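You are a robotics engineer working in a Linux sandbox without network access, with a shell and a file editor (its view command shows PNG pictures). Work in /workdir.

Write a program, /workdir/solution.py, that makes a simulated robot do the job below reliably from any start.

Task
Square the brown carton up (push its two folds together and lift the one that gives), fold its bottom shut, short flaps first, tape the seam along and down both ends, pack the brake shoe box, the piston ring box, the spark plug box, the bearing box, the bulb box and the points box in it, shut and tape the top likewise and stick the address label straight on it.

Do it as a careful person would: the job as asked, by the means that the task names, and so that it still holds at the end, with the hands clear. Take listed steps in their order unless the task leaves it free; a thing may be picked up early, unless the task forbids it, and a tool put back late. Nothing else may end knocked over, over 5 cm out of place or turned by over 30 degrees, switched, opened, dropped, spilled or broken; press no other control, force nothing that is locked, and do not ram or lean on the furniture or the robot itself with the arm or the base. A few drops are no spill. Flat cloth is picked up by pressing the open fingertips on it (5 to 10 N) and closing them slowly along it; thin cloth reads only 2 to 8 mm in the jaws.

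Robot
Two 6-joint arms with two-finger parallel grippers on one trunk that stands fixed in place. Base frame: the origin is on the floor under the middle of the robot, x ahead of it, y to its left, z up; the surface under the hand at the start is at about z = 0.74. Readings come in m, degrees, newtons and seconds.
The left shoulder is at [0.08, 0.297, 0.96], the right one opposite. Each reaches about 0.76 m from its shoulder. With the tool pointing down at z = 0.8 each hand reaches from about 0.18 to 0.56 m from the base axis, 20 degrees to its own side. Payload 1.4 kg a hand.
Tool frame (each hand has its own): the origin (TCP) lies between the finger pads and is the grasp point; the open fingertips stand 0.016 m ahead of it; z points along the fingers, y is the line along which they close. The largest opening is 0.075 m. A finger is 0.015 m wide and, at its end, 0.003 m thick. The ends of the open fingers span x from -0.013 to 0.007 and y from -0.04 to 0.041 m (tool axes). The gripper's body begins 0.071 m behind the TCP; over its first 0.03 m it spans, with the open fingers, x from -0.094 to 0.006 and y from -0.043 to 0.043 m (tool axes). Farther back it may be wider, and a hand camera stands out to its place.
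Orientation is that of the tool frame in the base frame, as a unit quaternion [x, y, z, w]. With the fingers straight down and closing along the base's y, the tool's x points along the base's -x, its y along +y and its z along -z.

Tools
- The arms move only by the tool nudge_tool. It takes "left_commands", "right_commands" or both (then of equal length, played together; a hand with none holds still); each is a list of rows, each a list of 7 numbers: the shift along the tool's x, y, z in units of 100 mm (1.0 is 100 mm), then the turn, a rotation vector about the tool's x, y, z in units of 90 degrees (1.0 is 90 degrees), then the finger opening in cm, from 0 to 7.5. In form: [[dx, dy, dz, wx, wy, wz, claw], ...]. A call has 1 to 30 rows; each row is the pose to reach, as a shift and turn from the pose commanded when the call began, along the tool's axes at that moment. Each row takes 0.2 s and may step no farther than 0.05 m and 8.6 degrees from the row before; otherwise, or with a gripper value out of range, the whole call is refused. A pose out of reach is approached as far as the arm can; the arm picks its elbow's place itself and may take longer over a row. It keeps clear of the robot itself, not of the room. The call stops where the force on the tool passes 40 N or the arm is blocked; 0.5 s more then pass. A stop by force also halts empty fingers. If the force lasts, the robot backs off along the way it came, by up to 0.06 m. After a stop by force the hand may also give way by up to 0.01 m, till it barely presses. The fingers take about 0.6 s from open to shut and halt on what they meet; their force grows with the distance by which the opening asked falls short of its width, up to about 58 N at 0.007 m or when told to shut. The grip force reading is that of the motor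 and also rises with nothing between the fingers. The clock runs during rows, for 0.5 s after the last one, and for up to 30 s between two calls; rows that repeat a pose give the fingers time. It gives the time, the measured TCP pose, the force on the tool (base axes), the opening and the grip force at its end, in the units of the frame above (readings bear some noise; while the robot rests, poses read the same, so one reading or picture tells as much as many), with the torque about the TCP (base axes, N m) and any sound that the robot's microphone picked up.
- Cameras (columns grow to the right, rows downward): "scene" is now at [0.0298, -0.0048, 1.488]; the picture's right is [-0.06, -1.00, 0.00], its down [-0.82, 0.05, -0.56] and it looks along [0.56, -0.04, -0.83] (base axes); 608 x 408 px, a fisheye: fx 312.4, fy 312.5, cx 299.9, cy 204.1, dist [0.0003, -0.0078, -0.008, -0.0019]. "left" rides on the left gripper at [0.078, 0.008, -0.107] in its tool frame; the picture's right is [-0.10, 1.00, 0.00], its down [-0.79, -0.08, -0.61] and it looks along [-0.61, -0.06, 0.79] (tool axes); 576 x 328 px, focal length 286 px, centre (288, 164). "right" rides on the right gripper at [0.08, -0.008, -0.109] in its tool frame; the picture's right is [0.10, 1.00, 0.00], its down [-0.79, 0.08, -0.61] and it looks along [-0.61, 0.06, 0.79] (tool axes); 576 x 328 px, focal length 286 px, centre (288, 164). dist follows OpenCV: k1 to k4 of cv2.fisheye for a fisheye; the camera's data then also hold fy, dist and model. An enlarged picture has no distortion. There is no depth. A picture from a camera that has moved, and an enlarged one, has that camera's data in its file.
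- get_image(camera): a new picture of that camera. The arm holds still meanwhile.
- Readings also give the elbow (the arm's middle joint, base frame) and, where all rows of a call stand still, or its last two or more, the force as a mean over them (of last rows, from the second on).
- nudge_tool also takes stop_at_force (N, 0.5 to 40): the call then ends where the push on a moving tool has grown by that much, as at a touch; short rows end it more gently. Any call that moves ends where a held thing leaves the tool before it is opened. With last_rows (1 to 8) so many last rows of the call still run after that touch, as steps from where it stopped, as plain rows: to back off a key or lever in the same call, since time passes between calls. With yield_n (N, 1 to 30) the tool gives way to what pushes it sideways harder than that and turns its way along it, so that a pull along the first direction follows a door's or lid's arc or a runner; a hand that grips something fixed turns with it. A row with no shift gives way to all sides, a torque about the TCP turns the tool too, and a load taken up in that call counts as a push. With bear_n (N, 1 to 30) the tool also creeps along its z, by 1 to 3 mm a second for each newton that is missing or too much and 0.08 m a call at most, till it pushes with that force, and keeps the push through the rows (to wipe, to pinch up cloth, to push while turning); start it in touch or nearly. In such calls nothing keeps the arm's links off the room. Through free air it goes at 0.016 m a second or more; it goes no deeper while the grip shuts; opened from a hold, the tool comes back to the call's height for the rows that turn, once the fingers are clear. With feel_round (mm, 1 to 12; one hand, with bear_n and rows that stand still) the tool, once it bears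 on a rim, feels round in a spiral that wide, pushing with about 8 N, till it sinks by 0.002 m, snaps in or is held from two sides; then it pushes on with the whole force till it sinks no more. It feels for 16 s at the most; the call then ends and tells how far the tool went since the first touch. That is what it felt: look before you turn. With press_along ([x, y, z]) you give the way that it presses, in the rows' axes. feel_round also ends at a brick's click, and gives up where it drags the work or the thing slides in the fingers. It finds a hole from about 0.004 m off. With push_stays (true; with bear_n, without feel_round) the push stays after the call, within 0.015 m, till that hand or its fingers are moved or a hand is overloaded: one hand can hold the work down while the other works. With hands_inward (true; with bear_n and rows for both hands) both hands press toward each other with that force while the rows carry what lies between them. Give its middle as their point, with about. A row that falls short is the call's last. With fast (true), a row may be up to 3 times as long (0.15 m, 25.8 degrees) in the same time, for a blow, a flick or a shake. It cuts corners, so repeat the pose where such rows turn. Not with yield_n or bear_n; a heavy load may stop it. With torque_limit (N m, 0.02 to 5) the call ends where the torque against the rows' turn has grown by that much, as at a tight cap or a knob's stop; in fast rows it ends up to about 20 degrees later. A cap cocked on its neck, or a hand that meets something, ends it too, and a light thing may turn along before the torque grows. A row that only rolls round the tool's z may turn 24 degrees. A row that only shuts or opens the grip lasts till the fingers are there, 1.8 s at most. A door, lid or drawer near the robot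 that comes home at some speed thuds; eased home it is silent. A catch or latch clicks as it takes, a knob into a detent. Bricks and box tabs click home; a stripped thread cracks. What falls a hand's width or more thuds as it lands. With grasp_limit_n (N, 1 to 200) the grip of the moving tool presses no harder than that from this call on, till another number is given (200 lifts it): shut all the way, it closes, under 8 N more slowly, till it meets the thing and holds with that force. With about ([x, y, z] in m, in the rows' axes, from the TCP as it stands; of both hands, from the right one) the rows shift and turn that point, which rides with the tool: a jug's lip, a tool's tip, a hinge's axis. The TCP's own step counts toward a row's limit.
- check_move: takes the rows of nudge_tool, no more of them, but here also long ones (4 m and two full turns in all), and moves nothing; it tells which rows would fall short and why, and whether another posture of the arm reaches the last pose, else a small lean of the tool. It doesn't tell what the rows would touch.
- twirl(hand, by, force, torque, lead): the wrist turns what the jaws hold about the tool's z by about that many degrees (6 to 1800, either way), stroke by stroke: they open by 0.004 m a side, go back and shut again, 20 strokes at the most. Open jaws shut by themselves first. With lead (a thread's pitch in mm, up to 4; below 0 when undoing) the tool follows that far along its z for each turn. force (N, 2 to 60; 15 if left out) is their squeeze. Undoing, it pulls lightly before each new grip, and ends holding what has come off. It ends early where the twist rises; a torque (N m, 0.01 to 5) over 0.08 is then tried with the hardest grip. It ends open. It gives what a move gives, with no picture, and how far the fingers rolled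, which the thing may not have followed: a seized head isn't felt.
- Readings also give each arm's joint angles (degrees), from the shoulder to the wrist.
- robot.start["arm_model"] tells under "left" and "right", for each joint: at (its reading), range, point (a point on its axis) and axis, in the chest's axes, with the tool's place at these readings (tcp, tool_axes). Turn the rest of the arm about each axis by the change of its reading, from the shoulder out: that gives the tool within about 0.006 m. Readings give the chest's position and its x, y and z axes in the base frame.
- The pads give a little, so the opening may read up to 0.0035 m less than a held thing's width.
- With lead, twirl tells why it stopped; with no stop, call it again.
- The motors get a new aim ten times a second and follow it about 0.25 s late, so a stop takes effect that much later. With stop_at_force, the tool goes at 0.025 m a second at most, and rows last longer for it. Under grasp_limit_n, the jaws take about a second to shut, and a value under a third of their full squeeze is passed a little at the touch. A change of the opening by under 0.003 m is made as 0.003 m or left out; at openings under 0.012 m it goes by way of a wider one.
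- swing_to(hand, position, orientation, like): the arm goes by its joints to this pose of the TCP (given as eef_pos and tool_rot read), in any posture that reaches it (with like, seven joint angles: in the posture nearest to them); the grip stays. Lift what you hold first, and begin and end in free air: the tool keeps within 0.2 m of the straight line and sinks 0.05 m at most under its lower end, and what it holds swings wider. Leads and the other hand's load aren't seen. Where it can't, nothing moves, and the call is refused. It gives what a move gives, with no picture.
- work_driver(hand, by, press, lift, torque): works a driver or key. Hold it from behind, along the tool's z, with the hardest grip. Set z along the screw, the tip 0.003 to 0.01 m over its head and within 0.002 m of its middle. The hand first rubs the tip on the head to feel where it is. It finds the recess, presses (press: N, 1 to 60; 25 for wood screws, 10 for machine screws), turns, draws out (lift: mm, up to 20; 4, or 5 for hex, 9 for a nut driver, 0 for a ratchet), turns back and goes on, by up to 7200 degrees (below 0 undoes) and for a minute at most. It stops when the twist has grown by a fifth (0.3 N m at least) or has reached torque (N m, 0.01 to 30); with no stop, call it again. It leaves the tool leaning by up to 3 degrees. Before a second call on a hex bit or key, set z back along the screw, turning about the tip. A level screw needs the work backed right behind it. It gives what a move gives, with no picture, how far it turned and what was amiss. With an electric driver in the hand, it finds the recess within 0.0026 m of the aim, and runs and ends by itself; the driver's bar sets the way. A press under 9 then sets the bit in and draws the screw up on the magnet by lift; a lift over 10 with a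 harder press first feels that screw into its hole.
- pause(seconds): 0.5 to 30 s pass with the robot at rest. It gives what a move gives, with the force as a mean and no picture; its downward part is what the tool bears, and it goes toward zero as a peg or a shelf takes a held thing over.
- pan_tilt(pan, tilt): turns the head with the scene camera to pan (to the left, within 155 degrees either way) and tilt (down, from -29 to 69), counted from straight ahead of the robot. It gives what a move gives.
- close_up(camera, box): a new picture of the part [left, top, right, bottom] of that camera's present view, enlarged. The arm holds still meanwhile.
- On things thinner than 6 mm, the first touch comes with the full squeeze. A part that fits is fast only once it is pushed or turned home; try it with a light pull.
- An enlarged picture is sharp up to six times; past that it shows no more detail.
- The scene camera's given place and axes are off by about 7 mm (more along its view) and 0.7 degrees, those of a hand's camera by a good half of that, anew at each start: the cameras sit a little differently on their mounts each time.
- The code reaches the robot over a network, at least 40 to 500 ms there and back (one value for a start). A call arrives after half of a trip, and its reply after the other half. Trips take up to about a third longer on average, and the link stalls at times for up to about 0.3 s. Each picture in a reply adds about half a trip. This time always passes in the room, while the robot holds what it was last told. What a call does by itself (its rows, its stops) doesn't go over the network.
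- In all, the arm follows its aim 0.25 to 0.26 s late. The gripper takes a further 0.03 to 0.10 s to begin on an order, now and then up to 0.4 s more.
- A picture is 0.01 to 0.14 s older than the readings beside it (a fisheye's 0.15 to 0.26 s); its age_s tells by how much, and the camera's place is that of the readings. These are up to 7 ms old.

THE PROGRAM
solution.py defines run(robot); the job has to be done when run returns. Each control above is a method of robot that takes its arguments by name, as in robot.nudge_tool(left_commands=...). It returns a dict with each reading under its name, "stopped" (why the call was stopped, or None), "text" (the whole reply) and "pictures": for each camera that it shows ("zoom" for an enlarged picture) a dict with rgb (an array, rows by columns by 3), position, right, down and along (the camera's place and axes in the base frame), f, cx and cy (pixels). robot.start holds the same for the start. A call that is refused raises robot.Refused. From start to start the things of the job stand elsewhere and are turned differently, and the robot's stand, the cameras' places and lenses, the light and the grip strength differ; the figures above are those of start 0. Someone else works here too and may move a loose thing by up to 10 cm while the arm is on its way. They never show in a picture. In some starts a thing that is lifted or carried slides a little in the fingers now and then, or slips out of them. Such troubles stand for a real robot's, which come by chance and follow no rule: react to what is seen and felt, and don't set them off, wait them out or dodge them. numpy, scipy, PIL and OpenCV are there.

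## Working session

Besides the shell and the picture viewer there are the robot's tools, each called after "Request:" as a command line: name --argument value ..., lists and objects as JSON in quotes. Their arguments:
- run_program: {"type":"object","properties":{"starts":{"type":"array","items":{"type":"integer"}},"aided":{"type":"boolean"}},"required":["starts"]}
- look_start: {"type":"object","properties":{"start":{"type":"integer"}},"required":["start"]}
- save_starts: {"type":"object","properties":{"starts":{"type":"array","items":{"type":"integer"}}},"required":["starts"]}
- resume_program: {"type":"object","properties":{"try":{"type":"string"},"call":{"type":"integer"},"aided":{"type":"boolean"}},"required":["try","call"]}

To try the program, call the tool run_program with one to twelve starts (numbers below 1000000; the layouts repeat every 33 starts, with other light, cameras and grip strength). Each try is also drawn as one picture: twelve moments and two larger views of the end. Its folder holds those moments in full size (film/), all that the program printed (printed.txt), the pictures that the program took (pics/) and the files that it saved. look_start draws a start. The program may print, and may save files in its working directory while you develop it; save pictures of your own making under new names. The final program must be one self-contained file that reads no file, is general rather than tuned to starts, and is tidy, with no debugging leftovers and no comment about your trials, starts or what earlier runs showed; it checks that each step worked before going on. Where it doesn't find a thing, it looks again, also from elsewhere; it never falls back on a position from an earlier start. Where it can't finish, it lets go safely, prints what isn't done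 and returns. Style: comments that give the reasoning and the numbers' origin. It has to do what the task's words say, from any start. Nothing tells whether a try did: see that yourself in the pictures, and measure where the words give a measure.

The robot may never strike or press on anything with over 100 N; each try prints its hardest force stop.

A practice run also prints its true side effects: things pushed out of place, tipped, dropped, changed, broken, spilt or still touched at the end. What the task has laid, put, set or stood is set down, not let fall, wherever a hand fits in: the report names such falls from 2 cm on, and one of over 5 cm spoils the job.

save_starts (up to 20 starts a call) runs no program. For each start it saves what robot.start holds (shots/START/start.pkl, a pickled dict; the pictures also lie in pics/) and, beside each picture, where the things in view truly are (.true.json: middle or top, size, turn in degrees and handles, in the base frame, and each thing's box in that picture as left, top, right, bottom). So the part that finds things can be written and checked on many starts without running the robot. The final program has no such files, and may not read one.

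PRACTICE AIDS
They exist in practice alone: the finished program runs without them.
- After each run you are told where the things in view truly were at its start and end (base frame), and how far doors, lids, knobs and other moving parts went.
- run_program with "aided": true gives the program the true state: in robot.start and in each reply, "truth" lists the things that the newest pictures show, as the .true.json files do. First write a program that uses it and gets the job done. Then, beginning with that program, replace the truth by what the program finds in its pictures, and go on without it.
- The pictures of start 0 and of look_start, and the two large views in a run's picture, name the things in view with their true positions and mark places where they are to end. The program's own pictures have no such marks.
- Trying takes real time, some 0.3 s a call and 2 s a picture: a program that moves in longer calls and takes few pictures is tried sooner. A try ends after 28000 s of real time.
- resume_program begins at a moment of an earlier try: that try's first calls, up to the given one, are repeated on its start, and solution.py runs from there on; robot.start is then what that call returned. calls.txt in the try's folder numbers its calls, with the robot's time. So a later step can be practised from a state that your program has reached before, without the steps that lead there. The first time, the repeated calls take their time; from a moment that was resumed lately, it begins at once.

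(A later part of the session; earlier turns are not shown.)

```bash
cd /workdir; cat src/e_eyes.py
```

```text
# ------------------------------------------------------------------------------------------ sight

HEAD_TILT = 55  # from here the whole table is in view
STATION = 1.1  # this job has so much of the table, from the wall; beyond lie another job's parts
BRIGHT_COLOURS = ("blue", "green", "red", "orange", "yellow")
# The last 0.04 of the shut fingers in tool axes: a wedge, measured in enlarged pictures.
FINGERS = vec(*((x, side * y, z) for z, back, y in ((0, -0.0047, 0.0013), (-0.04, -0.0363, 0.0085))
                for x in (back, 0.007) for side in (-1, 1)))


def long_way(points):
    """The bearing, within 90 degrees of straight ahead, along which the points spread most."""
    return wrap(bearing(np.linalg.eigh(np.cov(points[:, :2].T))[1][:, 1]), 180)


class Eyes:
    """Finds things with the head camera."""

    def __init__(self, rig):
        self.rig = rig
        self.mount, self.cast = np.zeros(6), np.zeros(2)
        self.pan = self.head = self.edge = self.wall = self.card = None

    def turn(self, pan):
        if pan != self.pan:
            self.rig.read(self.rig.robot.pan_tilt(pan=pan, tilt=HEAD_TILT))
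            self.pan = pan
            self.head = self.rig.robot.get_image(camera="scene")["pictures"]["scene"]

    def seek(self, what, find, *args):
        """What find(*args) finds, if need be with the head turned to either side."""
        for pan in (0, 20, -20):
            self.turn(pan)
            if found := find(*args):
                self.turn(0)
                return found
        self.turn(0)
        raise Trouble(f"{what} is not to be seen")

    def view(self, point, size, shrink=2):
        """An enlarged picture of that size around a point, knowing what the arms hide in it."""
        head = self.head
        ray = point - head["position"]
        aside = vec(ray @ head["right"], ray @ head["down"])
        angle = np.arctan2(norm(aside), ray @ head["along"])  # a fisheye's radius grows with it
        radius = min(size / 2 * head["f"] / norm(ray), 200)
        limits = head["rgb"].shape[1::-1]
        pixel = np.clip(vec(head["cx"], head["cy"]) + head["f"] * angle * unit(aside),
                        radius, vec(*limits) - radius)
        box = np.r_[pixel - radius, pixel + radius].astype(int).tolist()
        reply = self.rig.read(self.rig.robot.close_up(camera="scene", box=box))
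        view = View(reply["pictures"]["zoom"], self.mount, self.cast, shrink)
        for arm in self.rig.arms:
            body = view.cover(arm.spheres(arm.joints, arm.opening), 0.025)
            view.hidden |= body & ~view.mask("card", "wood", *BRIGHT_COLOURS)
        return view

    def balance(self):
        """Take the camera's colour cast from the carton, the largest patch of its colour."""
        view = self.view(vec(0.45, 0, TABLE), 0.8)
        for _ in range(3):
            patches = view.patches(view.mask("card") & (view.light > view.table_light()), 0.002)
            if not patches:
                return False
            columns, rows = max(patches, key=len).T
            cast = np.median(view.chroma[rows, columns], 0) - CARD_COLOUR
            self.cast = self.cast + cast
            view.chroma -= cast
        return True

    def room(self):
        """Find the table's near edge, its right end (a wall) and the standing instruction card."""
        view = self.view(vec(0.45, -0.15, TABLE), 1.0, shrink=1)
        xs, ys = np.arange(0.12, 0.9, 0.002), np.arange(-0.7, 0.4, 0.004)
        points = grid(xs, ys, [TABLE]).T.reshape(len(xs), len(ys), 3)
        light, wood, grey = (view.sample(image, points) for image in
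                             (view.light, view.mask("wood"), view.mask("grey")))
        # The floor is wooden too, but the table's edge shows as a step in brightness all along.
        counted = (wood[4:] > 0) & (abs(ys) < 0.4)
        step = np.ma.median(np.ma.array(light[4:] - light[:-4], mask=~counted), 1).filled(0)
        step[(xs[4:] > 0.42) | (counted.sum(1) < 50)] = 0
        self.edge = edge = xs[np.flatnonzero(step > 0.6 * step.max()).max()]
        front = (xs > edge + 0.01) & (xs < edge + 0.09)
        self.wall = ys[np.flatnonzero(wood[front].mean(0) > 0.6).min()]
        # The card is the only grey thing on the table that is over 0.2 wide.
        grey[xs < edge + 0.3] = grey[xs > edge + 0.58] = grey[:, ys < self.wall + 0.2] = 0
        wide = cv2.morphologyEx(grey, cv2.MORPH_CLOSE, np.ones((5, 9)))
        wide = cv2.morphologyEx(wide, cv2.MORPH_OPEN, np.ones((3, 51)), borderValue=0)
        rows, columns = np.nonzero(wide)
        if not len(rows):
            return False
        foot = columns[rows < rows.min() + 12]
        ends = ys[foot.min()], ys[foot.max()]
        self.card = lying((xs[rows.min()] + 0.1, np.mean(ends)), 0, vec(0.1, np.ptp(ends) / 2, 0.17))
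        return True

    def fingertip(self, arm):
        """The shut fingertips against the table or the carton: a view and their pixel, or None."""
        view = self.view(arm.tip, 0.13, shrink=1)
        grey = np.clip((0.2 - view.chroma.sum(-1)) / 0.1, -1, 1)  # wood has 0.35, the fingers 0
        shift, wedge = np.zeros(2), FINGERS @ arm.axes.T

        def tip(p):
            return arm.tip + view.axes[:, :2] @ p

        for radius in (0.035, 0.022, 0.022):
            weights = grey * view.cover(np.r_[tip(shift), 0][None], radius)
            shift, score = view.fit(weights, lambda p: [tip(p) + wedge], shift, (0.004, 0.004))
        seen = weights.clip(0).sum()
        return (view, view.project(tip(shift))) if score > 0.9 * seen > 0 else None

    def carton(self, guesses, others=()):
        """The carton, as whichever of the guesses explains the picture best once fitted to it."""
        for size in (0.56, 0.9):
            view = self.view(guesses[0].blocks()[0].centre + 0.02 * Z, size)
            view.hidden |= (view.draw(others) > 0) | view.mask("orange")  # tape is orange
            card = view.mask("card") & ~view.hidden
            weights = np.where(view.hidden, 0, 2.0 * card - 1)
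            patches = view.patches(card, 0.0035)
            if not patches:
                continue

            def fitted(guess):
                prior = np.r_[0, 0, 0, 2e-4, [3e-4] * 4][:len(guess.scales)]
                p, score = view.fit(weights, lambda p: guess.having(p).parts(), guess.numbers(),
                                    guess.scales, prior)
                shape = view.draw(guess.having(p).parts())
                area = sum(len(patch) for patch in patches
                           if len(patch) > 0.2 * shape.sum()
                           or shape[patch[:, 1], patch[:, 0]].mean() > 0.3)
                return score / max(area, (weights * shape).clip(0).sum(), 1), guess.having(p)

            found = [fitted(guess) for guess in guesses]
            if max(f[0] for f in found) < 0.95:  # it has moved: start where the colour now is
                for guess, turn in product(guesses, (0, -30, 30)):
                    pixels = np.argwhere(view.draw(guess.parts()))[:, ::-1].mean(0)
                    now, before = view.locate(vec(np.vstack(patches).mean(0), pixels), TABLE + 0.08)
                    found.append(fitted(replace(guess, centre=guess.centre + now - before,
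                                                yaw=guess.yaw + turn)))
            quality, best = max(found, key=lambda f: f[0])
            if quality > 0.9:
                return best
        return None

    def fit_box(self, view, name, guess):
        """A box fitted near a guess, and how well it stands out from the table around it."""
        colour = BOXES[name][0]
        foreign = view.mask("wood", "card", *(c for c in BRIGHT_COLOURS if c != colour))
        if colour == "orange":  # glare on its top gives it the carton's colour
            foreign &= ~(view.mask("card") & (view.light > view.table_light() + 0.1))
        foreign = cv2.morphologyEx(foreign.astype(np.uint8), cv2.MORPH_OPEN,
                                   view.brush(guess.centre, 0.004))  # print is not table
        weights = (1.0 - 2 * foreign) * ~view.hidden
        p, _ = view.fit(weights, lambda p: [lying(p, p[2], guess.half).corners()],
                        np.r_[guess.centre[:2], yaw_of(guess)], (0.006, 0.006, 10), prior=1e-4)
        box = lying(p, p[2], guess.half)
        inside = (view.draw([box.corners()]) > 0) & ~view.hidden
        around = (view.draw([replace(box, half=box.half + 0.006).corners()]) > 0) & ~inside
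        around &= ~view.hidden
        if not inside.any() or not around.any() or view.mask(colour)[inside].mean() < 0.12:
            return 0, box
        return weights[inside].mean() - weights[around].clip(0).mean(), box

    def box_in(self, view, name):
        """The best of the patches that have a box's colour, fitted."""
        colour, size = BOXES[name]
        found = [(0, None)]
        for patch in view.patches(view.mask(colour) & ~view.hidden, 0.0003, most=0.012):
            points = view.locate(patch, TABLE + 0.7 * size[2])
            middle = points.mean(0)
            if (-0.01 < middle[0] - self.edge < 0.55 and middle[1] < self.wall + STATION
                    and self.card.gap(np.r_[middle, 0]) > 0):
                found += [self.fit_box(view, name, lying(middle, long_way(points) + turn, size / 2))
                          for turn in (0, 45, 90)]
        return max(found, key=lambda f: f[0])

    def beside(self, carton, point, size):
        """A view in which the carton counts as hiding what is behind it."""
        view = self.view(point, size)
        view.hidden |= view.mask("card") & (cv2.dilate(view.draw(carton.parts()), None) > 0)
        return view

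    def box(self, name, guess, carton):
        """A box on the table near where it was, or None."""
        quality, box = self.fit_box(self.beside(carton, guess.centre, 0.22), name, guess)
        if quality < 0.75:
            quality, box = self.box_in(self.beside(carton, guess.centre, 0.42), name)
            if quality > 0.6:
                quality, box = self.fit_box(self.beside(carton, box.centre, 0.22), name, box)
        return box if quality > 0.6 else None

    def boxes(self, names, carton):
        """Those of the named boxes that lie anywhere on the table."""
        views = [self.beside(carton, vec(0.5, y, TABLE), 0.6) for y in (0.38, 0.05)]
        found = {}
        for name in names:
            quality, box = max((self.box_in(view, name) for view in views), key=lambda f: f[0])
            if quality > 0.55 and (box := self.box(name, box, carton)):
                found[name] = box
        return found

    def gun(self, near):
        """The gun lying on the table. Its roll is the widest patch of red and orange."""
        view = self.view(near, 0.56)
        colour = view.mask("red", "orange")
        depth = cv2.distanceTransform(cv2.dilate(colour.astype(np.uint8), np.ones((3, 3))),
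                                      cv2.DIST_L2, 3)
        roll = view.locate(vec(*np.unravel_index(depth.argmax(), depth.shape)[::-1]), Gun.HEIGHT)
        weights = np.where(view.hidden, 0, 2.0 * colour - 1)

        def posed(p):
            return Gun(vec(p[0], p[1], Gun.HEIGHT) - rot(Z, p[2]) @ Gun.ROLL, rot(Z, p[2]))

        yaw = max(range(-180, 180, 5),
                  key=lambda a: (weights * view.draw(posed((*roll[:2], a)).parts())).sum())
        p, score = view.fit(weights, lambda p: posed(p).parts(), (*roll[:2], yaw), (0.005, 0.005, 3))
        area = view.draw(posed(p).parts())
        return posed(p) if score > max(0.8 * area[~view.hidden].sum(), 0.25 * area.sum()) else None

    def held_gun(self, arm, held):
        """The gun in the hand, in tool axes: it may sit otherwise than it was gripped."""
        def posed(p):
            axes = held.axes @ turned(vec(0, p[2], p[3]))
            return Gun(held.at(Gun.GRIP + vec(p[0], 0, p[1])) - axes @ Gun.GRIP, axes)

        def parts(p):
            return [arm.tip + part @ arm.axes.T for part in posed(p).parts()]

        view = self.view(parts(np.zeros(4))[1].mean(0) + 0.02 * Z, 0.34)
        weights = np.where(view.hidden, 0, 2.0 * view.mask("red", "orange") - 1)
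        p, score = view.fit(weights, parts, np.zeros(4), (0.005, 0.005, 3, 2),
                            prior=(1e-3, 2e-3, 1e-3, 2e-3))
        return posed(p) if score > 0.5 * view.draw(parts(p)).sum() else None

    def clutter(self, known):
        """Blocks round whatever else lies on the left part of the table."""
        view = self.view(vec(0.45, 0.45, TABLE), 0.8)
        own = cv2.dilate(view.draw([part for thing in known for part in thing.parts()]),
                         view.brush(vec(0.45, 0.45, TABLE), 0.025))
        xs, ys = np.arange(self.edge + 0.02, self.edge + 0.45, 0.004), np.arange(0.3, 0.75, 0.004)
        points = grid(xs, ys, [TABLE]).T.reshape(len(xs), len(ys), 3)
        other = view.sample(~(view.mask("wood") | view.hidden | (own > 0)), points).astype(np.uint8)
        other = cv2.dilate(cv2.erode(other, np.ones((2, 2))), np.ones((5, 5)))
        count, labels = cv2.connectedComponents(other)
        ends = [(points[labels == k].min(0), points[labels == k].max(0)) for k in range(1, count)
                if (labels == k).sum() > 60]
        return [lying((low + high) / 2, 0, (high - low) / 2 + 0.025 * Z) for low, high in ends]

    def label(self, near, height, size=0.3):
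        """The label lying level at a height: a patch of its size, brighter than the carton."""
        view = self.view(vec(near[0], near[1], height), size)
        found = [(0, None)]
        for level in (0.5, 0.7, 0.9):  # log brightness above the table; the paper has 0.9 to 1.2
            white = view.mask("grey") & (view.light > view.table_light() + level)
            white = cv2.morphologyEx(white.astype(np.uint8), cv2.MORPH_CLOSE,
                                     view.brush(near, 0.008)) > 0  # wider than the print
            for patch in view.patches(white, 0.004, most=0.014):
                points = view.locate(patch, height)

                def posed(p):
                    return Block(vec(p[0], p[1], height), rot(Z, p[2]), LABEL_HALF)

                p, score = view.fit(2.0 * white - 1, lambda p: [posed(p).corners()],
                                    (*points.mean(0)[:2], long_way(points)), (0.003, 0.003, 3))
                found.append((score / max(len(patch), view.draw([posed(p).corners()]).sum()),
                              posed(p)))
        quality, label = max(found, key=lambda f: f[0])
        return label if quality > 0.75 else None
```

```bash
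cd /workdir; cat src/f_bench.py
```

```text
# ------------------------------------------------------------------------------------------ bench

# High and to the sides, where the arms hide nothing on the table.
REST = {"left": vec(-15, 0, 80, 45, 90, 0), "right": vec(0, 0, 80, 45, 90, 0)}
# Whatever lies about on the table unnoticed stays below this layer.
CLUTTER = Block(vec(0.6, 0, TABLE), np.eye(3), vec(0.42, 1, 0.035))


class Bench:
    """The robot at the table, and what it knows of the things on it."""

    def __init__(self, robot):
        self.rig = Rig(robot)
        self.left, self.right = self.arms = self.rig.arms
        self.eyes = Eyes(self.rig)
        self.fixtures = [wall_at(-0.385)]  # until the wall is seen: just beyond the right shoulder
        self.items = {}  # the gun and the boxes by name, while they lie on the table
        self.carton = self.label = self.feeder = None
        self.spot = self.gun_home = None

    def loose(self, *without):
        return [thing for thing in (self.carton, self.feeder, *self.items.values())
                if thing and not any(thing is other for other in without)]

    def things(self, *without):
        return self.fixtures + [block for thing in self.loose(*without) for block in thing.blocks()]

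    def boxes(self):
        return [name for name in BOXES if name in self.items]

    def go(self, goals):
        self.rig.travel(goals, self.things() + [CLUTTER])

    def rest(self, *arms):
        self.go({arm: Goal(*arm.chain(REST[arm.name])[:2]) for arm in arms or self.arms})

    def ease(self, arm, tips, axes, things, opening):
        """How easy poses are to take: 1 with 8 degrees left in each joint and 6 mm of room."""
        q = arm.inverse(tips, axes)
        ease = slack(q) / 8
        if (ok := ease > 0).any():
            ease[ok] = np.minimum(ease[ok], self.rig.clearance(arm, q[ok], things, opening) / 0.006)
        return ease

    def ease_from_above(self, arm, tips, axes, things, opening):
        return np.minimum(*(self.ease(arm, tips + up * Z, axes, things, opening) for up in (0, 0.06)))

    def see_carton(self, *guesses):
        others = [part for thing in self.items.values() for part in thing.parts()]
        self.carton = self.eyes.seek("the carton", self.eyes.carton, guesses or [self.carton], others)
        return self.carton

    def glance(self, name):
        """The gun or a box near where it was, or None."""
        if name == GUN:
            return self.eyes.gun(self.items[GUN].origin)
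        return name in self.items and self.eyes.box(name, self.items[name], self.carton)

    def see(self, name):
        def find():
            return self.glance(name) or name != GUN and self.eyes.boxes([name], self.carton).get(name)

        self.items[name] = self.eyes.seek("the " + name, find)
        return self.items[name]

    def approach(self, goals):
        """Bring the hands next to the carton, and make sure that it is still there."""
        before = self.carton
        self.go(goals)
        self.rig.settle(*goals)
        if shifted(before, self.see_carton()):
            raise Trouble("the carton has moved")
        self.carton = before  # the view without the arms in it was the better one

    def descend(self, arm, name, goal):
        """Bring a hand down to the gun or a box, having made sure that it is still there."""
        rig, before = self.rig, self.items[name]
        period = 360 if name == GUN else 90
        self.go({arm: goal.moved(0.07 * Z)})
        seen = self.glance(name)
        if not seen or shifted(before, seen, 0.009, 10, period):  # or else the hand hides it
            self.rest(arm)
            if shifted(before, self.see(name), 0.004, 5, period):
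                raise Trouble(f"the {name} has moved")
            self.go({arm: goal.moved(0.07 * Z)})
        rig.move({arm: goal.moved(0.035 * Z)}, step=0.015)
        rig.settle(arm)
        rig.move({arm: goal}, step=0.008, hold=1)
        arm.correct()
        rig.move({arm: goal}, hold=1)

    def lift(self, arm, load, force):
        """Shut the jaws on a thing and lift it."""
        jaws = arm.aim.jaws
        self.rig.grip(arm, 0, force)
        arm.load = load
        if not arm.holds():
            self.let_go(arm, jaws)
            raise Trouble(f"the {load.name} is not in the hand")
        del self.items[load.name]
        self.rig.move({arm: arm.aim.moved(0.075 * Z)}, step=0.012)
        self.check_hold(arm)

    def check_hold(self, arm):
        if not arm.holds():
            load, arm.load = arm.load, None
            self.items[load.name] = load.source  # the search for it starts there
            raise Trouble(f"the {load.name} has slipped out of the hand")

    def let_go(self, arm, opening):
        self.rig.grip(arm, opening)
        arm.load = None

    def put_down(self, arm, place):
        rig, load, goal = self.rig, arm.load, arm.holding(place)
        self.go({arm: goal.moved(0.07 * Z)})
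        self.check_hold(arm)
        rig.move({arm: goal.moved(0.025 * Z)}, step=0.015)
        rig.settle(arm)
        rig.move({arm: goal.moved(0.002 * Z)}, step=0.006, hold=1)
        arm.load = replace(load, weight=0)  # the hand sinks until the table bears the thing
        rig.move({arm: goal.moved(-0.002 * Z)}, hold=1)
        self.let_go(arm, min(WIDE, load.width + 0.026))
        self.items[load.name] = place
        rig.move({arm: arm.aim.moved(0.08 * Z)})

    def back_off(self):
        """Stop pushing, draw the hands away, put back what they hold, and go to rest."""
        for arm in self.arms:
            arm.trim = np.zeros(3)
        self.rig.move({arm: Goal(arm.tip, arm.axes) for arm in self.arms})
        for arm, _ in product(self.arms, range(6)):
            if self.rig.clearance(arm, arm.joints, self.things()) < 0.015:
                away = 0.02 * (Z - arm.axes[:, 2])
                self.rig.move({arm: arm.aim.moved(away)}, step=0.01)
        for arm in sorted(self.arms, key=lambda arm: bool(arm.load)):
            if arm.load and arm.load.source:
                self.put_down(arm, arm.load.source)
            self.rest(arm)
            if self.rig.adrift:
                self.rig.anchor(arm)
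        self.rig.adrift = False

    def attempt(self, action, *args, tries=4):
        """Do action(bench, *args); after trouble, back off and begin it anew."""
        troubled = False
        for left in reversed(range(tries)):
            try:
                if troubled:
                    self.back_off()
                return action(self, *args)
            except (Trouble, self.rig.robot.Refused) as trouble:
                if not left:
                    raise Trouble(trouble) from trouble
                print(f"{trouble}; trying again")
                troubled = True


def survey(bench):
    """Find everything. Where to look first follows from the table's near edge and its right end."""
    eyes = bench.eyes
    eyes.seek("the carton", eyes.balance)
    eyes.seek("the instruction card", eyes.room)
    corner = vec(eyes.edge, eyes.wall, 0)
    bench.see_carton(bench.carton or Tube(corner + vec(0.15, 0.58, 0), 0, 0))
    bench.label = eyes.seek("the label", eyes.label, corner + vec(0.33, 0.1, 0), LABEL_HEIGHT, 0.5)
    bench.feeder = feeder_of(bench.label)
    bench.items = eyes.boxes(BOXES, bench.carton)
    bench.items[GUN] = eyes.seek("the tape gun", eyes.gun, corner + vec(0.22, 0.22, Gun.HEIGHT))
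    for name in BOXES.keys() - bench.items.keys():
        bench.see(name)
    bench.fixtures = [wall_at(eyes.wall), eyes.card, *eyes.clutter(bench.loose())]
    # Both arms work best at x = 0.41 straight ahead; the carton has to stay on the table as it
    # is turned there, and clear of the gun.
    bench.spot = vec(np.clip(0.41, eyes.edge + 0.105, eyes.edge + 0.19),
                     max(0.03, beside_gun(bench) + 0.16), 0)


def beside_gun(bench):
    return max(block.corners()[:, 1].max() for block in bench.items[GUN].blocks())


def touch_table(bench, arm, axes):
    """Set the shut fingertips on a free part of the table; False if there is none in reach."""
    tips = grid(np.arange(bench.eyes.edge + 0.03, 0.66, 0.02), np.arange(-0.42, 0.43, 0.02),
                [TABLE + 0.04]).T
    # Judged 4 cm higher, things and all, so that the table itself does not count. Until now the
    # hand's place is in doubt by 1.5 cm.
    things = [Block(thing.centre + 0.04 * Z, thing.axes, thing.half + 0.008) for thing in bench.things()]
    ease = np.minimum(bench.ease(arm, tips, axes, things, 0) / 4,
                      slack(arm.inverse(tips - 0.06 * Z, axes)) / 15)
    best = np.argmax(np.minimum(ease, 1) - 0.5 * norm(tips[:, :2] - (0.42, 0.1 * arm.side)))
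    if ease[best] < 0.7:
        return False
    bench.go({arm: Goal(tips[best] + 0.02 * Z, axes, 0)})
    # Aimed 18 mm below the table, the fingers touch it for certain, with about 3 N.
    bench.rig.move({arm: Goal(tips[best] - 0.02 * Z, axes)}, step=0.012)
    bench.rig.move({arm: Goal(tips[best] - 0.058 * Z, axes)}, step=0.005, hold=2)
    return True


def calibrate(bench):
    """Bring the head camera and both arms into agreement with each other and with the table.

    Each hand shows its fingertips to the camera in several postures, and touches the table in
    some. Least squares then gives the camera's mounting error and each arm's joint offsets.
    """
    rig, eyes = bench.rig, bench.eyes
    sights, touches = [], []

    def show(arm):
        if seen := eyes.fingertip(arm):
            sights.append((arm, arm.joints, *seen))

    for arm in bench.arms:
        side = arm.side
        for towards, tilt, roll in ((-20, 10, 0), (-90, 48, -60), (-10, 36, 0)):
            if touch_table(bench, arm, tilted(towards * side, tilt, roll * side)):
                touches.append((arm, arm.joints))
                show(arm)
                rig.move({arm: arm.aim.moved(0.08 * Z)})
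        for along, height, tilt, roll in ((0.1, 0.84, 50, -130), (-0.04, 0.86, 55, -40),
                                          (0.06, 0.98, 55, -100)):
            # On the line from the camera to the carton, the fingers stand out against it.
            behind = bench.carton.at(-0.03, along * side - 0.075, TABLE)
            tip = lerp(behind, eyes.head["position"],
                       (height - TABLE) / (eyes.head["position"][2] - TABLE))
            bench.go({arm: Goal(tip, tilted(-80 * side, tilt, roll * side), 0)})
            show(arm)
        bench.rest(arm)

    def misfit(x):
        """In standard deviations: 1 mm for a measurement, and for the unknowns what the robot's
        description leads one to expect. Only the first wrist joint is off by whole degrees."""
        eyes.mount = x[:6] * vec(0.005, 0.005, 0.007, 0.45, 0.45, 0.45)
        for arm, p in zip(bench.arms, x[6:].reshape(2, 8)):
            arm.calibrate(np.r_[p[:5] * vec(0.4, 0.4, 0.4, 3, 1), 0], p[5:] * 0.002)
        errors = []
        for arm, q, view, pixel in sights:
            view.remount(eyes.mount)
            tip = arm.chain(q)[0]
            errors += list((view.project(tip) - pixel) / view.scale(tip))
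        for arm, q in touches:
            tip, axes, _, _ = arm.chain(q)
            errors.append(tip[2] + (FINGERS @ axes[2]).min() - TABLE)
        return np.r_[np.array(errors) / 0.001, x]

    if min(sum(sight[0] is arm for sight in sights) for arm in bench.arms) < 3:
        raise Trouble("the fingertips were not seen often enough")
    misfit(least_squares(misfit, np.zeros(22), loss="soft_l1", f_scale=2).x)


def get_ready(bench):
    bench.rest()
    survey(bench)
    calibrate(bench)
    survey(bench)
```

```bash
cd /workdir; cat src/g_boxes.py
```

```text
# ------------------------------------------------------------------------------------------ boxes

@dataclass
class Berth:
    """A box's place in the carton and how it is held for it.

    The hand fits into the carton only upright and in its near half, and its camera stops it 4 cm
    above the floor. So a box is taken by its near end with the fingers tilted forwards: with the
    hand upright again, its far end reaches down to the floor.
    """

    along: float  # where along the carton
    lean: float  # of the hand towards the nearer end wall, to keep its body off it
    floor: float  # the height of what it is put on, above the carton's floor
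    tilt: float  # of the fingers when they take it
    height: float  # of the fingertips above its underside
    inset: float  # of the fingertips from its near end


# The low boxes go to the ends and the stack to the middle, which leaves the short flaps room to be
# bent in past level.
BERTHS = {
    "spark plug box": Berth(-0.077, -18, 0, 20, 0.013, 0.022),
    "points box": Berth(0.075, 18, 0, 20, 0.011, 0.018),
    "brake shoe box": Berth(-0.032, 0, 0, 10, 0.019, 0.026),
    "bulb box": Berth(0.026, 0, 0, 10, 0.021, 0.02),
    "bearing box": Berth(0, 0, 0.038, 0, 0.009, 0.02),
    "piston ring box": Berth(0, 0, 0.06, 0, 0.007, 0.02),
}
BOX_GRIP = 20  # N: holds the heaviest box by its end, and dents none


@dataclass
class Grasp:
    """A way to take a box across its y, or with arrays for fields, many ways."""

    box: Block
    tilt: float  # of the fingers, towards the box's x
    inset: float
    height: float
    lean: float = 0.0  # the jaws may be out of level and askew; shutting, they bring the box round
    skew: float = 0.0

    @property
    def jaws(self):
        return min(WIDE, 2 * self.box.half[1] + 0.024)

    def pose(self):
        box, inset, height = self.box, np.array(self.inset)[..., None], np.array(self.height)[..., None]
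        return (box.centre + (inset - box.half[0]) * box.axes[..., 0] + (height - box.half[2]) * Z,
                box.axes @ rot(Z, self.skew) @ rot(X, self.lean) @ rot(Y, -self.tilt) @ DOWN)

    def ease(self, bench, arm, things):
        return bench.ease_from_above(arm, *self.pose(), things, self.jaws)

    def pick(self, index):
        return replace(self, **{key: value[index] for key, value in vars(self).items()
                                if isinstance(value, np.ndarray)})


def facings(box):
    """The box with its x along each way from which the jaws can span it."""
    turns = [Block(box.centre, box.axes @ rot(Z, 90 * k), box.half[[k % 2, 1 - k % 2, 2]])
             for k in range(4)]
    return [turn for turn in turns if 2 * turn.half[1] < WIDE - 0.015]


def packing_grasp(bench, name, box, things):
    """The left hand's grasp for putting a box in its berth, or None if it lies awkwardly."""
    berth, found = BERTHS[name], [(0.6, None)]
    tilts = np.arange(-5.0, min(berth.tilt + 21, 31), 5)
    for facing in facings(box):
        if facing.half[0] >= facing.half[1] and facing.axes[0, 0] > -0.3:
            grasps = Grasp(facing, tilts, berth.inset, berth.height)
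            ease = grasps.ease(bench, bench.left, things)
            merit = np.minimum(ease, 1.1) - 0.01 * abs(tilts - berth.tilt) * (ease > 0.9)
            found.append((merit.max(), grasps.pick(merit.argmax())))
    return max(found, key=lambda f: f[0])[1]


def carrying_grasps(bench, box, things):
    """The plainest grasp for each arm, facing and tilt, the best first."""
    found = []
    for arm, facing in product(bench.arms, facings(box)):
        half = facing.half
        tilt, inset, lean, skew = grid(range(-10, 59, 4), (0.009, 0.014, 0.022, min(half[0], 0.04)),
                                       (-16, -7, 0, 7, 16), (-20, 0, 20))
        grasps = Grasp(facing, tilt, inset, 0, lean, skew)
        # The lower finger stays 4 mm off the table and the upper one 6 mm below the box's top.
        rise = grasps.jaws / 2 * abs(sin(lean))
        grasps.height = np.maximum(0.005 + 0.007 * abs(sin(tilt)) + rise, half[2])
        grasps.height = np.maximum(grasps.height, (2 * half[2] - 0.007 - rise) * (tilt > 50))
        ease = grasps.ease(bench, arm, things)
        usable = (ease > 0.4) & (grasps.height + rise < 2 * half[2] - 0.006)
        merit = (np.minimum(ease, 1.2) - 0.006 * abs(tilt) - 0.02 * abs(lean) - 0.02 * abs(skew)
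                 + np.minimum(inset / half[0], 0.7) - 0.2 * (half[0] < half[1]))
        for low in range(-10, 59, 12):
            if (group := np.flatnonzero(usable & (tilt >= low) & (tilt < low + 12))).size:
                best = group[merit[group].argmax()]
                found.append((merit[best], arm, grasps.pick(best)))
    return sorted(found, key=lambda f: -f[0])


def take_box(bench, arm, name, grasp):
    box = grasp.box
    bench.descend(arm, name, Goal(*grasp.pose(), grasp.jaws))
    axes = (rot(Y, -grasp.tilt) @ DOWN).T
    centre = axes @ ((box.centre - arm.tip) @ box.axes * (1, 0, 1))  # the jaws centre it
    bench.lift(arm, Load(name, Block(centre, axes, box.half), box, 2 * box.half[1]), BOX_GRIP)


def free_places(bench, box, things):
    """A stack of places at which a box and the fingers beside it have room."""
    edge, cell = bench.eyes.edge, 0.005
    xs, ys = np.arange(edge - 0.1, 0.85, cell), np.arange(-0.25, 0.8, cell)
    cells = grid(xs, ys, [TABLE + 0.004], [0]).T.reshape(len(xs), len(ys), 4)
    room = np.min([thing.gap(cells) for thing in things] + [cells[..., 0] - edge + 0.015], 0)
    x, y, yaw = grid(np.arange(edge + 0.04, 0.68, 0.015), np.arange(-0.1, 0.64, 0.015),
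                     range(-105, 106, 15))
    centres, axes = np.c_[x, y, x * 0 + TABLE + box.half[2]], rot(Z, yaw)
    footprint = grid(np.linspace(-1, 1, 7), np.linspace(-1, 1, 5), [0]) * (box.half + 0.014 * Y)[:, None]
    covered = (centres[..., None] + axes @ footprint)[:, :2] - vec(xs[0], ys[0])[:, None]
    free = room[tuple(np.rint(covered / cell).astype(int).swapaxes(0, 1))].min(1) > 0.012
    return Block(centres[free], axes[free], box.half)


def awkwardness(bench, place, zone):
    """How bad a place, or each of a stack, is for a box that the left hand is to pack: in metres
    from the best one, which is straight ahead of the left arm with the box pointing at it."""
    askew = bearing(place.axes[..., 0]) - bearing(place.centre - bench.left.base)
    askew = wrap(askew + 90 * (place.half[0] < place.half[1]), 90 if np.ptp(place.half[:2]) == 0 else 180)
    return (norm(place.centre[..., :2] - (0.42, 0.38)) + 0.001 * abs(askew)
            + 0.5 * intrudes(place, zone))


def intrudes(place, zone):
    points = grid(np.linspace(-1, 1, 5), (-1, 0, 1), [0]).T * place.half
    points = place.centre[..., None, :] + points @ np.swapaxes(place.axes, -1, -2)
    spheres = np.concatenate([points, 0 * points[..., :1]], -1)
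    return np.any([part.gap(spheres).min(-1) < 0 for part in zone], 0)


def carry_box(bench, name, zone):
    """Carry a box out of the zone to where it can be taken for packing, or else part of the way.
    False if no arm can make it lie better than it does."""
    box = bench.items[name]
    things = bench.things(box)
    later = bench.things(box, bench.carton) + packing_place(bench).blocks()

    def cost(place):
        return awkwardness(bench, place, zone) + 0.3 * (not packing_grasp(bench, name, place, later))

    bar, plan = cost(box) - 0.04, None
    grasps = carrying_grasps(bench, box, things)
    for merit, arm, grasp in grasps[:8]:
        handicap = 0.3 * (grasps[0][0] - merit)
        places = free_places(bench, grasp.box, things)
        rough = awkwardness(bench, places, zone) + handicap
        reached = slack(arm.inverse(*replace(grasp, box=places, lean=0, skew=0).pose())) > 8
        order = [k for k in np.argsort(rough) if reached[k] and rough[k] < bar][:900]
        places = Block(places.centre[order], places.axes[order], places.half)
        ease = replace(grasp, box=places, lean=0, skew=0).ease(bench, arm, things)
        for k in np.flatnonzero(ease > min(0.7, grasp.height / 0.02))[:40]:
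            place = Block(places.centre[k], places.axes[k], places.half)
            if rough[order[k]] < bar and (full := cost(place) + handicap) < bar:
                bar, plan = full, (arm, grasp, place)
    if plan:
        arm, grasp, place = plan
        take_box(bench, arm, name, grasp)
        bench.put_down(arm, place)
        if place.half[0] < place.half[1]:
            bench.items[name] = lying(place.centre, yaw_of(place) + 90, box.half)
    return bool(plan)


def turn_box(bench, name):
    """Push one end of a far box that lies crosswise, so that its other end swings towards the arm.
    Pushed at an end, a bar turns about the point 0.21 of its length past its middle."""
    box = bench.items[name]
    things, half = bench.things(box), box.half
    tilt, roll = grid(range(10, 71, 10), (-90, -45, 0, 45, 90))
    found = [(0.5, None, None)]
    for arm in bench.arms:
        out = bearing(box.centre - arm.base)
        askew = wrap(out - yaw_of(box), 180)
        if abs(askew) < 30 or half[0] < 0.03:
            continue
        sense, pivot = np.sign(askew), box.centre - 0.42 * half[0] * heading(out - askew)
        yaws = out - np.linspace(askew, 15 * sense, 6)
        stages = [lying(pivot + 0.42 * half[0] * heading(yaw), yaw, half) for yaw in yaws]
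        tips = [stage.centre + stage.axes @ vec(half[0] - 0.01, -sense * (half[1] + gap), 0.013 - half[2])
                for stage, gap in zip(stages[:1] + stages + stages[-1:], (0.02, *[0.002] * 6, 0.015))]
        axes = tilted(out, tilt, roll)
        ease = np.minimum(bench.ease_from_above(arm, tips[0], axes, things + [box], 0),
                          bench.ease_from_above(arm, tips[-2], axes, things, 0))
        merit = np.minimum(ease, 1.2) - 0.003 * tilt - 0.001 * abs(roll)
        if min(part.gap(stages[-1].points()).min() for part in bench.fixtures) > 0:
            found.append((merit.max(), arm, [Goal(tip, axes[merit.argmax()], 0) for tip in tips], stages))
    _, arm, path, *stages = max(found, key=lambda f: f[0])
    if arm:
        bench.descend(arm, name, path[0])
        bench.rig.move({arm: path[1:]}, step=0.006)
        bench.items[name] = stages[0][-1]
        bench.rig.move({arm: path[-1].moved(0.07 * Z)})
    return bool(arm)


def shift_box(bench, name, zone, depth=2):
    """Make one move towards a better place for a box. If the hands can't get at it, first move
    one of those that lie before it."""
    box = bench.see(name)
    if carry_box(bench, name, zone) or turn_box(bench, name):
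        bench.rest()
        bench.see(name)
        return
    out = bearing(box.centre - bench.left.base)
    lane = lying(box.centre - 0.07 * heading(out), out, vec(0.15, 0.085, 0.05))
    others = [other for other in bench.boxes() if other != name and intrudes(bench.items[other], [lane])]
    if not others or not depth:
        raise Trouble(f"the {name} can't be got at")
    nearest = min(others, key=lambda other: norm(bench.items[other].centre - lane.centre))
    shift_box(bench, nearest, zone + [lane], depth - 1)


def packing_place(bench):
    """Where the carton stands for packing: near and a little to the left, for the left hand."""
    return Carton(vec(max(0.39, bench.eyes.edge + 0.075), max(0.08, bench.spot[1]), 0), 0, inverted=False)


def squaring_place(bench):
    """Where the flat carton is squared: the right hand needs room between it and the gun."""
    return Tube(vec(bench.spot[0] + 0.025, max(0.02, beside_gun(bench) + 0.3), 0), 0, 0)


def make_room(bench):
    """Clear the boxes from where the carton will be squared and turned, and from behind there."""
    x, y = squaring_place(bench).centre[:2]
    left = packing_place(bench).centre[1] + 0.11
    zone = [lying((0.5, left - 0.4), 0, vec(0.4, 0.4, 0.05)),
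            lying((x - 0.01, max(y + 0.19, left + 0.04) - 0.4), 0, vec(0.16, 0.4, 0.05)),
            lying((x + 0.045, y + 0.15), 0, vec(0.06, 0.1, 0.05))]  # the left hand lies low here
    # Boxes are put down 5 mm clear of the zone, so that one put a little short may stay.
    wider = [replace(part, half=part.half + 0.005) for part in zone]
    for _ in range(3 * len(BOXES)):
        amiss = [name for name in BOXES if intrudes(bench.items[name], zone)]
        if not amiss:
            return
        name = min(amiss, key=lambda name: norm(bench.items[name].centre - bench.left.base))
        bench.attempt(shift_box, name, wider)
    raise Trouble("there is no good place for the " + name)


def pack_box(bench, name, grasp):
    rig, arm, berth, carton = bench.rig, bench.left, BERTHS[name], bench.carton
    take_box(bench, arm, name, grasp)
    held = arm.load.thing
    axes = carton.axes @ rot(X, berth.lean) @ rot(Y, 3) @ DOWN
    # The box ends 10 mm from the near wall, and the hand's body as far from the far one.
    hangs = -(held.corners() @ axes[2]).min()
    height = max(TABLE + 2 * CARD + berth.floor + hangs, 0.785 + 0.0003 * abs(berth.lean))
    inside = Goal(carton.at(-0.038, berth.along, 0) * FLAT + height * Z, axes, 0)
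    clear = carton.top + FLAP + 0.015 + hangs

    def at(z):
        return inside.moved(axes[:, 2] * (z - height) / axes[2, 2])

    bench.approach({arm: at(clear)})
    bench.check_hold(arm)
    for z in np.linspace(clear, height, 4)[1:]:
        rig.move({arm: at(z)}, step=0.012, turn=4, hold=1)
        arm.correct([X, Y] if z < height + 0.01 else np.eye(3))
    bench.let_go(arm, arm.load.width + 0.007)
    rig.move({arm: at(clear)}, step=0.015)
    bench.rest(arm)


def pack_next(bench):
    """Pack a box that lies handy, or else make one lie so. The stack comes last."""
    slide(bench, packing_place(bench))
    lowest = min(BERTHS[name].floor for name in bench.boxes())
    names = sorted((name for name in bench.boxes() if BERTHS[name].floor == lowest),
                   key=lambda name: norm(bench.items[name].centre - bench.left.base))

    def grasp(name):
        return packing_grasp(bench, name, bench.items[name], bench.things(bench.items[name]))

    name = next(filter(grasp, names), names[0])
    bench.see(name)
    if grasp(name):
        pack_box(bench, name, grasp(name))
    else:
        carton = bench.carton.blocks()[0]  # the carton hides what lies close behind it
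        shift_box(bench, name, [Block(carton.centre + 0.08 * X, carton.axes, carton.half + (0.1, 0.03, 0))])


def pack(bench):
    for _ in range(4 * len(BOXES)):
        if not bench.boxes():
            return
        bench.attempt(pack_next)
    raise Trouble("the boxes don't come to hand")
```

```bash
cd /workdir; cat src/h_carton.py
```

```text
# ----------------------------------------------------------------------------------------- carton

def between(start, end, t):
    """A carton part of the way to the place of another."""
    return replace(start, centre=lerp(start.centre, end.centre, t),
                   yaw=start.yaw + t * (end.yaw - start.yaw))


def both(bench, goal, stages):
    """Paths for both arms, from goal(side, *stage) for each stage; side is 1 for the left."""
    return {arm: [goal(arm.side, *stage) for stage in stages] for arm in bench.arms}


def drag_flat(bench, target):
    """Slide the flat carton under the fingertips of both hands."""
    start = bench.carton

    def goal(side, t, above, force=0):
        tube = between(start, target, t)
        return Goal(tube.at(0, 0.115 * side - 0.075, TABLE + 0.009 + above),
                    tube.axes @ rot(Y, -12) @ rot(X, -20 * side) @ DOWN, 0, -force * Z)

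    bench.approach({arm: goal(arm.side, 0, 0.05) for arm in bench.arms})
    bench.rig.move(both(bench, goal, [(0, 0), (0, 0, 3.5), (0.5, 0, 3.5), (1, 0, 3.5)]), step=0.01)
    for arm in bench.arms:
        arm.correct([X, Y], gain=1)  # the hands lag under the table's friction
    bench.rig.move(both(bench, goal, [(1, 0, 3.5)] * 3 + [(1, 0), (1, 0.06)]), step=0.015)
    bench.rest()
    bench.see_carton(between(start, target, 1), start)


def square(bench):
    """Push the two folds together, lift the right one, and bend the carton past square."""
    rig, tube = bench.rig, bench.see_carton()
    for _ in range(3):
        if tube.rise < 20 and shifted(tube, squaring_place(bench), 0.02, 7):
            drag_flat(bench, squaring_place(bench))
            tube = bench.carton
    fold = 2 * SHORT - CARD  # the right fold swings at this distance about the wall on the table

    def left(gap, above, lean):
        return Goal(tube.at(0, LONG + gap, TABLE + above), tube.axes @ rot(X, -lean) @ DOWN, 0)

    def right(angle, radius, above=0.0):
        lean = np.interp(angle, (0, 45, 118, 135), (15, 42, 42, 25))
        return Goal(tube.at(0, -LONG - radius * cos(angle), TABLE + above + radius * sin(angle)),
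                    tube.axes @ rot(X, lean) @ DOWN, 0)

    def move(stages, **options):
        rig.move(dict(zip(bench.arms, map(list, zip(*stages)))), **options)

    bench.approach({bench.left: left(0.017, 0.05, 20), bench.right: right(0, fold + 0.016, 0.05)})
    move([(left(0.017, -0.003, 20), right(0, fold + 0.016, -0.003))], step=0.012, hold=1)
    move([(left(0, -0.002, 20), right(0, fold - 0.003, -0.002))], step=0.005)
    # The right fingertip runs 10 mm inside the fold's arc: it squeezes, then slips under the wall.
    move([(left(0, np.interp(a, (75, 100), (-0.002, 0.004)), np.interp(a, (0, 60, 100), (20, 44, 58))),
           right(a, np.interp(a, (90, 118), (0.14, 0.135)), 0.002))
          for a in (3, 6, 10, 20, 30, 45, 60, 75, 90, 100, 110, 118)], step=0.008)
    # The creases spring back by about 50 degrees. The left hand gives way for the rest of the bend.
    away = left(0.15, 0.09, 58)
    move([(left(0.1, 0.03, 58), right(120, 0.135)), (away, right(137, 0.125)),
          (away, right(143, 0.125))], step=0.01, hold=8)
    rig.move({bench.right: [right(a, 0.135) for a in (130, 115, 100, 80)]
              + [right(70, 0.15), right(60, 0.19)]}, step=0.012)
    bench.carton = replace(tube, centre=tube.at(0, 0.03, 0), rise=90)
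    bench.rest()
    tube = bench.see_carton(bench.carton, replace(tube, rise=45), tube)
    if abs(tube.rise - 90) > 10:
        raise Trouble("the carton is not square")


def pinches(bench, arm, start, end, wall):
    """How easily, and with what tool axes, a hand can push on a wall's middle along the way."""
    towards, tilt, roll = grid(range(-60, 61, 15), range(35, 80, 10), range(-180, 180, 20))
    ease = np.full(len(tilt), np.inf)
    for t in (0, 0.5, 1):
        carton = between(start, end, t)
        point, normal = on_wall(carton, wall)
        # The hand turns by half as much as the carton.
        axes = tilted(bearing(-normal) + towards + (0.5 - t) * (end.yaw - start.yaw) / 2, tilt, roll)
        things = bench.things(bench.carton) + carton.blocks()
        alive = ease > 0
        ease[alive] = np.minimum(ease[alive], bench.ease(arm, point + 0.012 * normal, axes[alive],
                                                         things, 0))
        if t == 0:
            first = axes
    # Fingers that point at the wall hold by their tips; their backs are slippery.
    merit = np.minimum(ease, 1.2) + 0.7 * cos(towards) * sin(tilt) - 0.0005 * abs(roll)
    return ease[merit.argmax()], first[merit.argmax()]


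def on_wall(carton, wall):
    """The point of a wall at which it is pinched, and its outer normal."""
    normal = carton.axes @ SIDES[wall]
    height = TABLE + SHORT if isinstance(carton, Tube) else carton.top - 0.035
    return carton.centre + normal * (LONG if wall % 2 else SHORT) + height * Z, normal


def slide(bench, target):
    """Slide and turn the carton to a place, pinched between the fingertips of both hands."""
    rig = bench.rig
    for _ in range(8):
        start = bench.see_carton()
        if not shifted(start, target, 0.016, 5):
            return
        aim = replace(target, yaw=start.yaw + wrap(target.yaw - start.yaw, 180))
        strokes = int(abs(aim.yaw - start.yaw) / 40) + 1
        walls = (LEFT_SIDE, RIGHT_SIDE) if isinstance(start, Tube) else range(4)
        plans = []
        for share, wall in product(np.array([1, 0.6, 0.3]) / strokes, walls):
            if on_wall(start, wall)[1][1] > 0 and (not plans or max(p[0] for p in plans) < 0.9):
                end = between(start, aim, share)
                sides = {1: wall, -1: (wall + 2) % 4}
                found = {arm.side: pinches(bench, arm, start, end, sides[arm.side])
                         for arm in bench.arms}
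                plans.append((min(ease for ease, _ in found.values()), end, sides, found))
        ease, end, sides, found = max(plans, key=lambda plan: plan[0])
        if ease < 0.3:
            raise Trouble("the carton stands where the hands can't take it")
        force = 5 if bench.boxes() else 8  # more for the packed carton

        def goal(side, t, gap, force=0):
            point, normal = on_wall(between(start, end, t), sides[side])
            return Goal(point + gap * normal, rot(Z, t * (end.yaw - start.yaw) / 2) @ found[side][1],
                        0, -force * normal)

        bench.approach({arm: goal(arm.side, 0, 0.03) for arm in bench.arms})
        rig.move(both(bench, goal, [(0, 0.001)] + [(t, 0.001, force) for t in np.linspace(0, 1, 5)]),
                 step=0.008, turn=2, hold=1)
        for arm in bench.arms:  # make up for the lag along the walls
            arm.correct([np.cross(Z, on_wall(end, sides[arm.side])[1]), Z], gain=1)
        rig.move(both(bench, goal, [(1, 0.001, force)] * 3 + [(1, 0.001), (1, 0.035)]), step=0.012)
        bench.carton = end
        bench.rest()
    raise Trouble("the carton does not go to its place")


def tumble(bench, back, heights, result):
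    """Turn the carton a quarter turn away from the robot.

    Pinched at its ends that far back of its middle and lifted, it swings under its own weight,
    and the hands roll along with it. heights are those of the pinch: at first, at most, at last.
    """
    rig, start = bench.rig, bench.see_carton()
    low, high, last = heights
    point = start.centre - back * start.axes[:, 0]

    def goal(side, t, z, gap, force=0):
        axes = rot(Z, start.yaw * (1 - t))
        tool = axes @ rot(Y, 43.5 * t - 35) @ rot(X, -45 * side) @ DOWN @ rot(Z, -40 * side)
        return Goal(lerp(point, result.centre, t) + axes @ vec(0, side * (LONG + gap), z), tool, 0,
                    axes @ vec(0, -side * force, force / 15))

    bench.approach({arm: goal(arm.side, 0, low, 0.035) for arm in bench.arms})
    rig.move(both(bench, goal, [(0, low, 0.001), (0, low, 0, 6)]), step=0.008, hold=2)
    rig.move(both(bench, goal, [(t, lerp(low, high, sin(min(90, 135 * t))), 0, 6)
                                for t in np.arange(1, 11) / 10]), step=0.006, turn=3, hold=3)
    rig.move(both(bench, goal, [(1, last - 0.003, 0, 6)]), step=0.007, hold=2)
    rig.move(both(bench, goal, [(1, last, 0.013), (1, last + 0.02, 0.05)]), step=0.01)
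    bench.carton = result
    bench.rest()
    if type(bench.see_carton(result, start)) is not type(result):
        raise Trouble("the carton has not turned over")


def stand_on_top(bench):
    """From lying to standing on the edges of its top flaps."""
    tube = bench.see_carton()
    if isinstance(tube, Tube):
        place = replace(tube, centre=bench.spot + 0.025 * X, yaw=0)
        if shifted(tube, replace(place, centre=vec(place.centre[0], tube.centre[1], 0)), 0.03, 12):
            slide(bench, place)
        y = np.clip(bench.spot[1], *(bench.carton.centre[1] + (-0.04, 0.04)))
        tumble(bench, 0.025, (0.817, 0.935, 0.888), Carton(vec(bench.spot[0], y, 0), 0, inverted=True))


def lay_down(bench):
    carton = bench.see_carton()
    if isinstance(carton, Carton):
        slide(bench, replace(carton, centre=bench.spot + 0.02 * X, yaw=0))
        tumble(bench, 0.038, (0.868, 0.92, 0.855), Tube(bench.spot + 0.02 * X, 0, 90, taped=True))


def stand_upright(bench):
    tube = bench.see_carton()
    if isinstance(tube, Tube):
        if shifted(tube, replace(tube, centre=bench.spot + 0.02 * X, yaw=0), 0.035, 12):
            slide(bench, replace(tube, centre=bench.spot + 0.02 * X, yaw=0))
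        tumble(bench, 0.042, (0.82, 0.895, 0.836), Carton(bench.spot + vec(0.01, 0.03, 0), 0, False))


# ------------------------------------------------------------------------------------------ flaps

# Each hand has to come at its flap from outside; these yaws of the carton leave both the reach.
SHORT_FLAPS_YAW, SEAM_YAW, LABEL_YAW = 20, 66, 105


def on_flap(carton, side, angle, radius, axes, force=0):
    """Shut fingers on the outer face of a flap, that far from its hinge, pressing on it."""
    hinge, flap = carton.flap(side, angle)
    return Goal(hinge + flap @ vec(CARD, 0, radius), axes, 0, -force * flap[:, 0])


def fold_short_flaps(bench):
    """Both at once, so that the pushes cancel. Held at 154 degrees, they spring back to level."""
    slide(bench, replace(bench.carton, centre=bench.spot, yaw=SHORT_FLAPS_YAW))
    rig, carton = bench.rig, bench.carton

    def goal(side, angle, force=0, away=0):
        # The hands come upright as they dip between the long flaps.
        lean = np.interp(angle, (0, 60, 100, 150), (55, 38, 18, 2))
        tilt = np.interp(angle, (0, 100), (-10, 8) if side > 0 else (25, 14))
        axes = carton.axes @ rot(Y, -tilt) @ rot(X, -side * lean) @ DOWN
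        pose = on_flap(carton, LEFT_SIDE if side > 0 else RIGHT_SIDE, angle, 0.054, axes, force)
        return pose.moved(carton.axes @ vec(-0.022, 0.06 * side * away, 0.04 * away))

    bench.approach({arm: goal(arm.side, -25) for arm in bench.arms})
    rig.move(both(bench, goal, [(a, 3.5) for a in np.linspace(-15, 154, 10)]))
    rig.pause(4)
    rig.move(both(bench, goal, [(a,) for a in np.linspace(150, 45, 6)] + [(45, 0, 1)]))
    bench.carton = replace(carton, flaps=vec(0, 90, 0, 90))
    bench.rest()
    if bench.see_carton(bench.carton, carton).flaps[1::2].min() < 55:
        raise Trouble("a short flap has not stayed down")


def break_long_flaps(bench):
    """Start the stiff creases of the long flaps with open jaws: one finger bears on the wall at
    the hinge while the other levers the flap over. The two hands push against each other."""
    rig, carton = bench.rig, bench.carton

    def goal(side, angle, out, above, force=0):
        normal = carton.axes[:, 0] * side
        across = Z * cos(angle) - normal * sin(angle)  # from the lower finger to the upper one
        pointing = -Z * sin(angle) - normal * cos(angle)
        # The hands come in askew, and the left one upside down, to stay within their joints.
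        swing, roll = (34, -5) if side > 0 else (15, 1)
        across = rot(pointing, roll) @ across
        lower = carton.at(side * (SHORT + 0.003 + out), 0, above)
        return Goal(lower + 0.039 * across, frame(rot(across, swing) @ pointing, -side * across),
                    WIDE, -force * normal)

    bench.approach({arm: goal(arm.side, 38, 0.075, 0) for arm in bench.arms})
    for stage in ((38, 0.052, -0.004), (38, 0.04, -0.004, 4), (38, 0.02, -0.004, 7),
                  (38, 0, -0.004, 10), (52, 0, -0.015, 7), (62, 0, -0.015, 6)):
        rig.move(both(bench, goal, [stage]), step=0.008, turn=3)
        for arm in bench.arms:
            arm.correct([Z])
    rig.pause(2.5)
    rig.move(both(bench, goal, [(52, 0, -0.015), (40, 0.01, 0), (38, 0.075, 0.02)]), step=0.015, turn=4)
    bench.carton = replace(carton, flaps=vec(35, 90, 35, 90))


def press_long_flaps(bench):
    """Press both long flaps level for a while; they then rest about half shut."""
    rig, carton = bench.rig, bench.carton

    def goal(side, angle, force=0, away=0):
        first, last = ((-76, 52, -117), (-75, 49, -92)) if side > 0 else ((83, 44, 124), (86, 47, 86))
        axes = rot(Z, carton.yaw - SEAM_YAW) @ tilted(*lerp(first, last, angle / 90))
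        pose = on_flap(carton, FAR_SIDE if side > 0 else NEAR_SIDE, angle, 0.05, axes, force)
        return pose.moved(away * (side * carton.axes[:, 0] + 0.4 * Z))

    bench.approach({arm: goal(arm.side, 15, 0, 0.03) for arm in bench.arms})
    rig.move(both(bench, goal, [(a, np.interp(a, (20, 50, 90), (0, 4, 7)))
                                for a in np.linspace(20, 90, 7)]), step=0.012)
    rig.pause(3.5)
    rig.move(both(bench, goal, [(80,), (60,), (40,), (40, 0, 0.07)]))
    bench.carton = replace(carton, flaps=vec(45, 90, 45, 90))


def fold_long_flaps(bench):
    slide(bench, replace(bench.carton, centre=bench.spot, yaw=SEAM_YAW))
    if bench.carton.flaps[::2].min() < 22:
        break_long_flaps(bench)
        bench.rest()
        if bench.see_carton().flaps[::2].min() < 15:
            raise Trouble("a long flap has not given way")
    press_long_flaps(bench)
    bench.rest()
    # The open hand that is to hold them down spans flaps that are shut by 32 degrees or more.
    if bench.see_carton().flaps[::2].min() < 35:
        raise Trouble("a long flap has sprung back")
```

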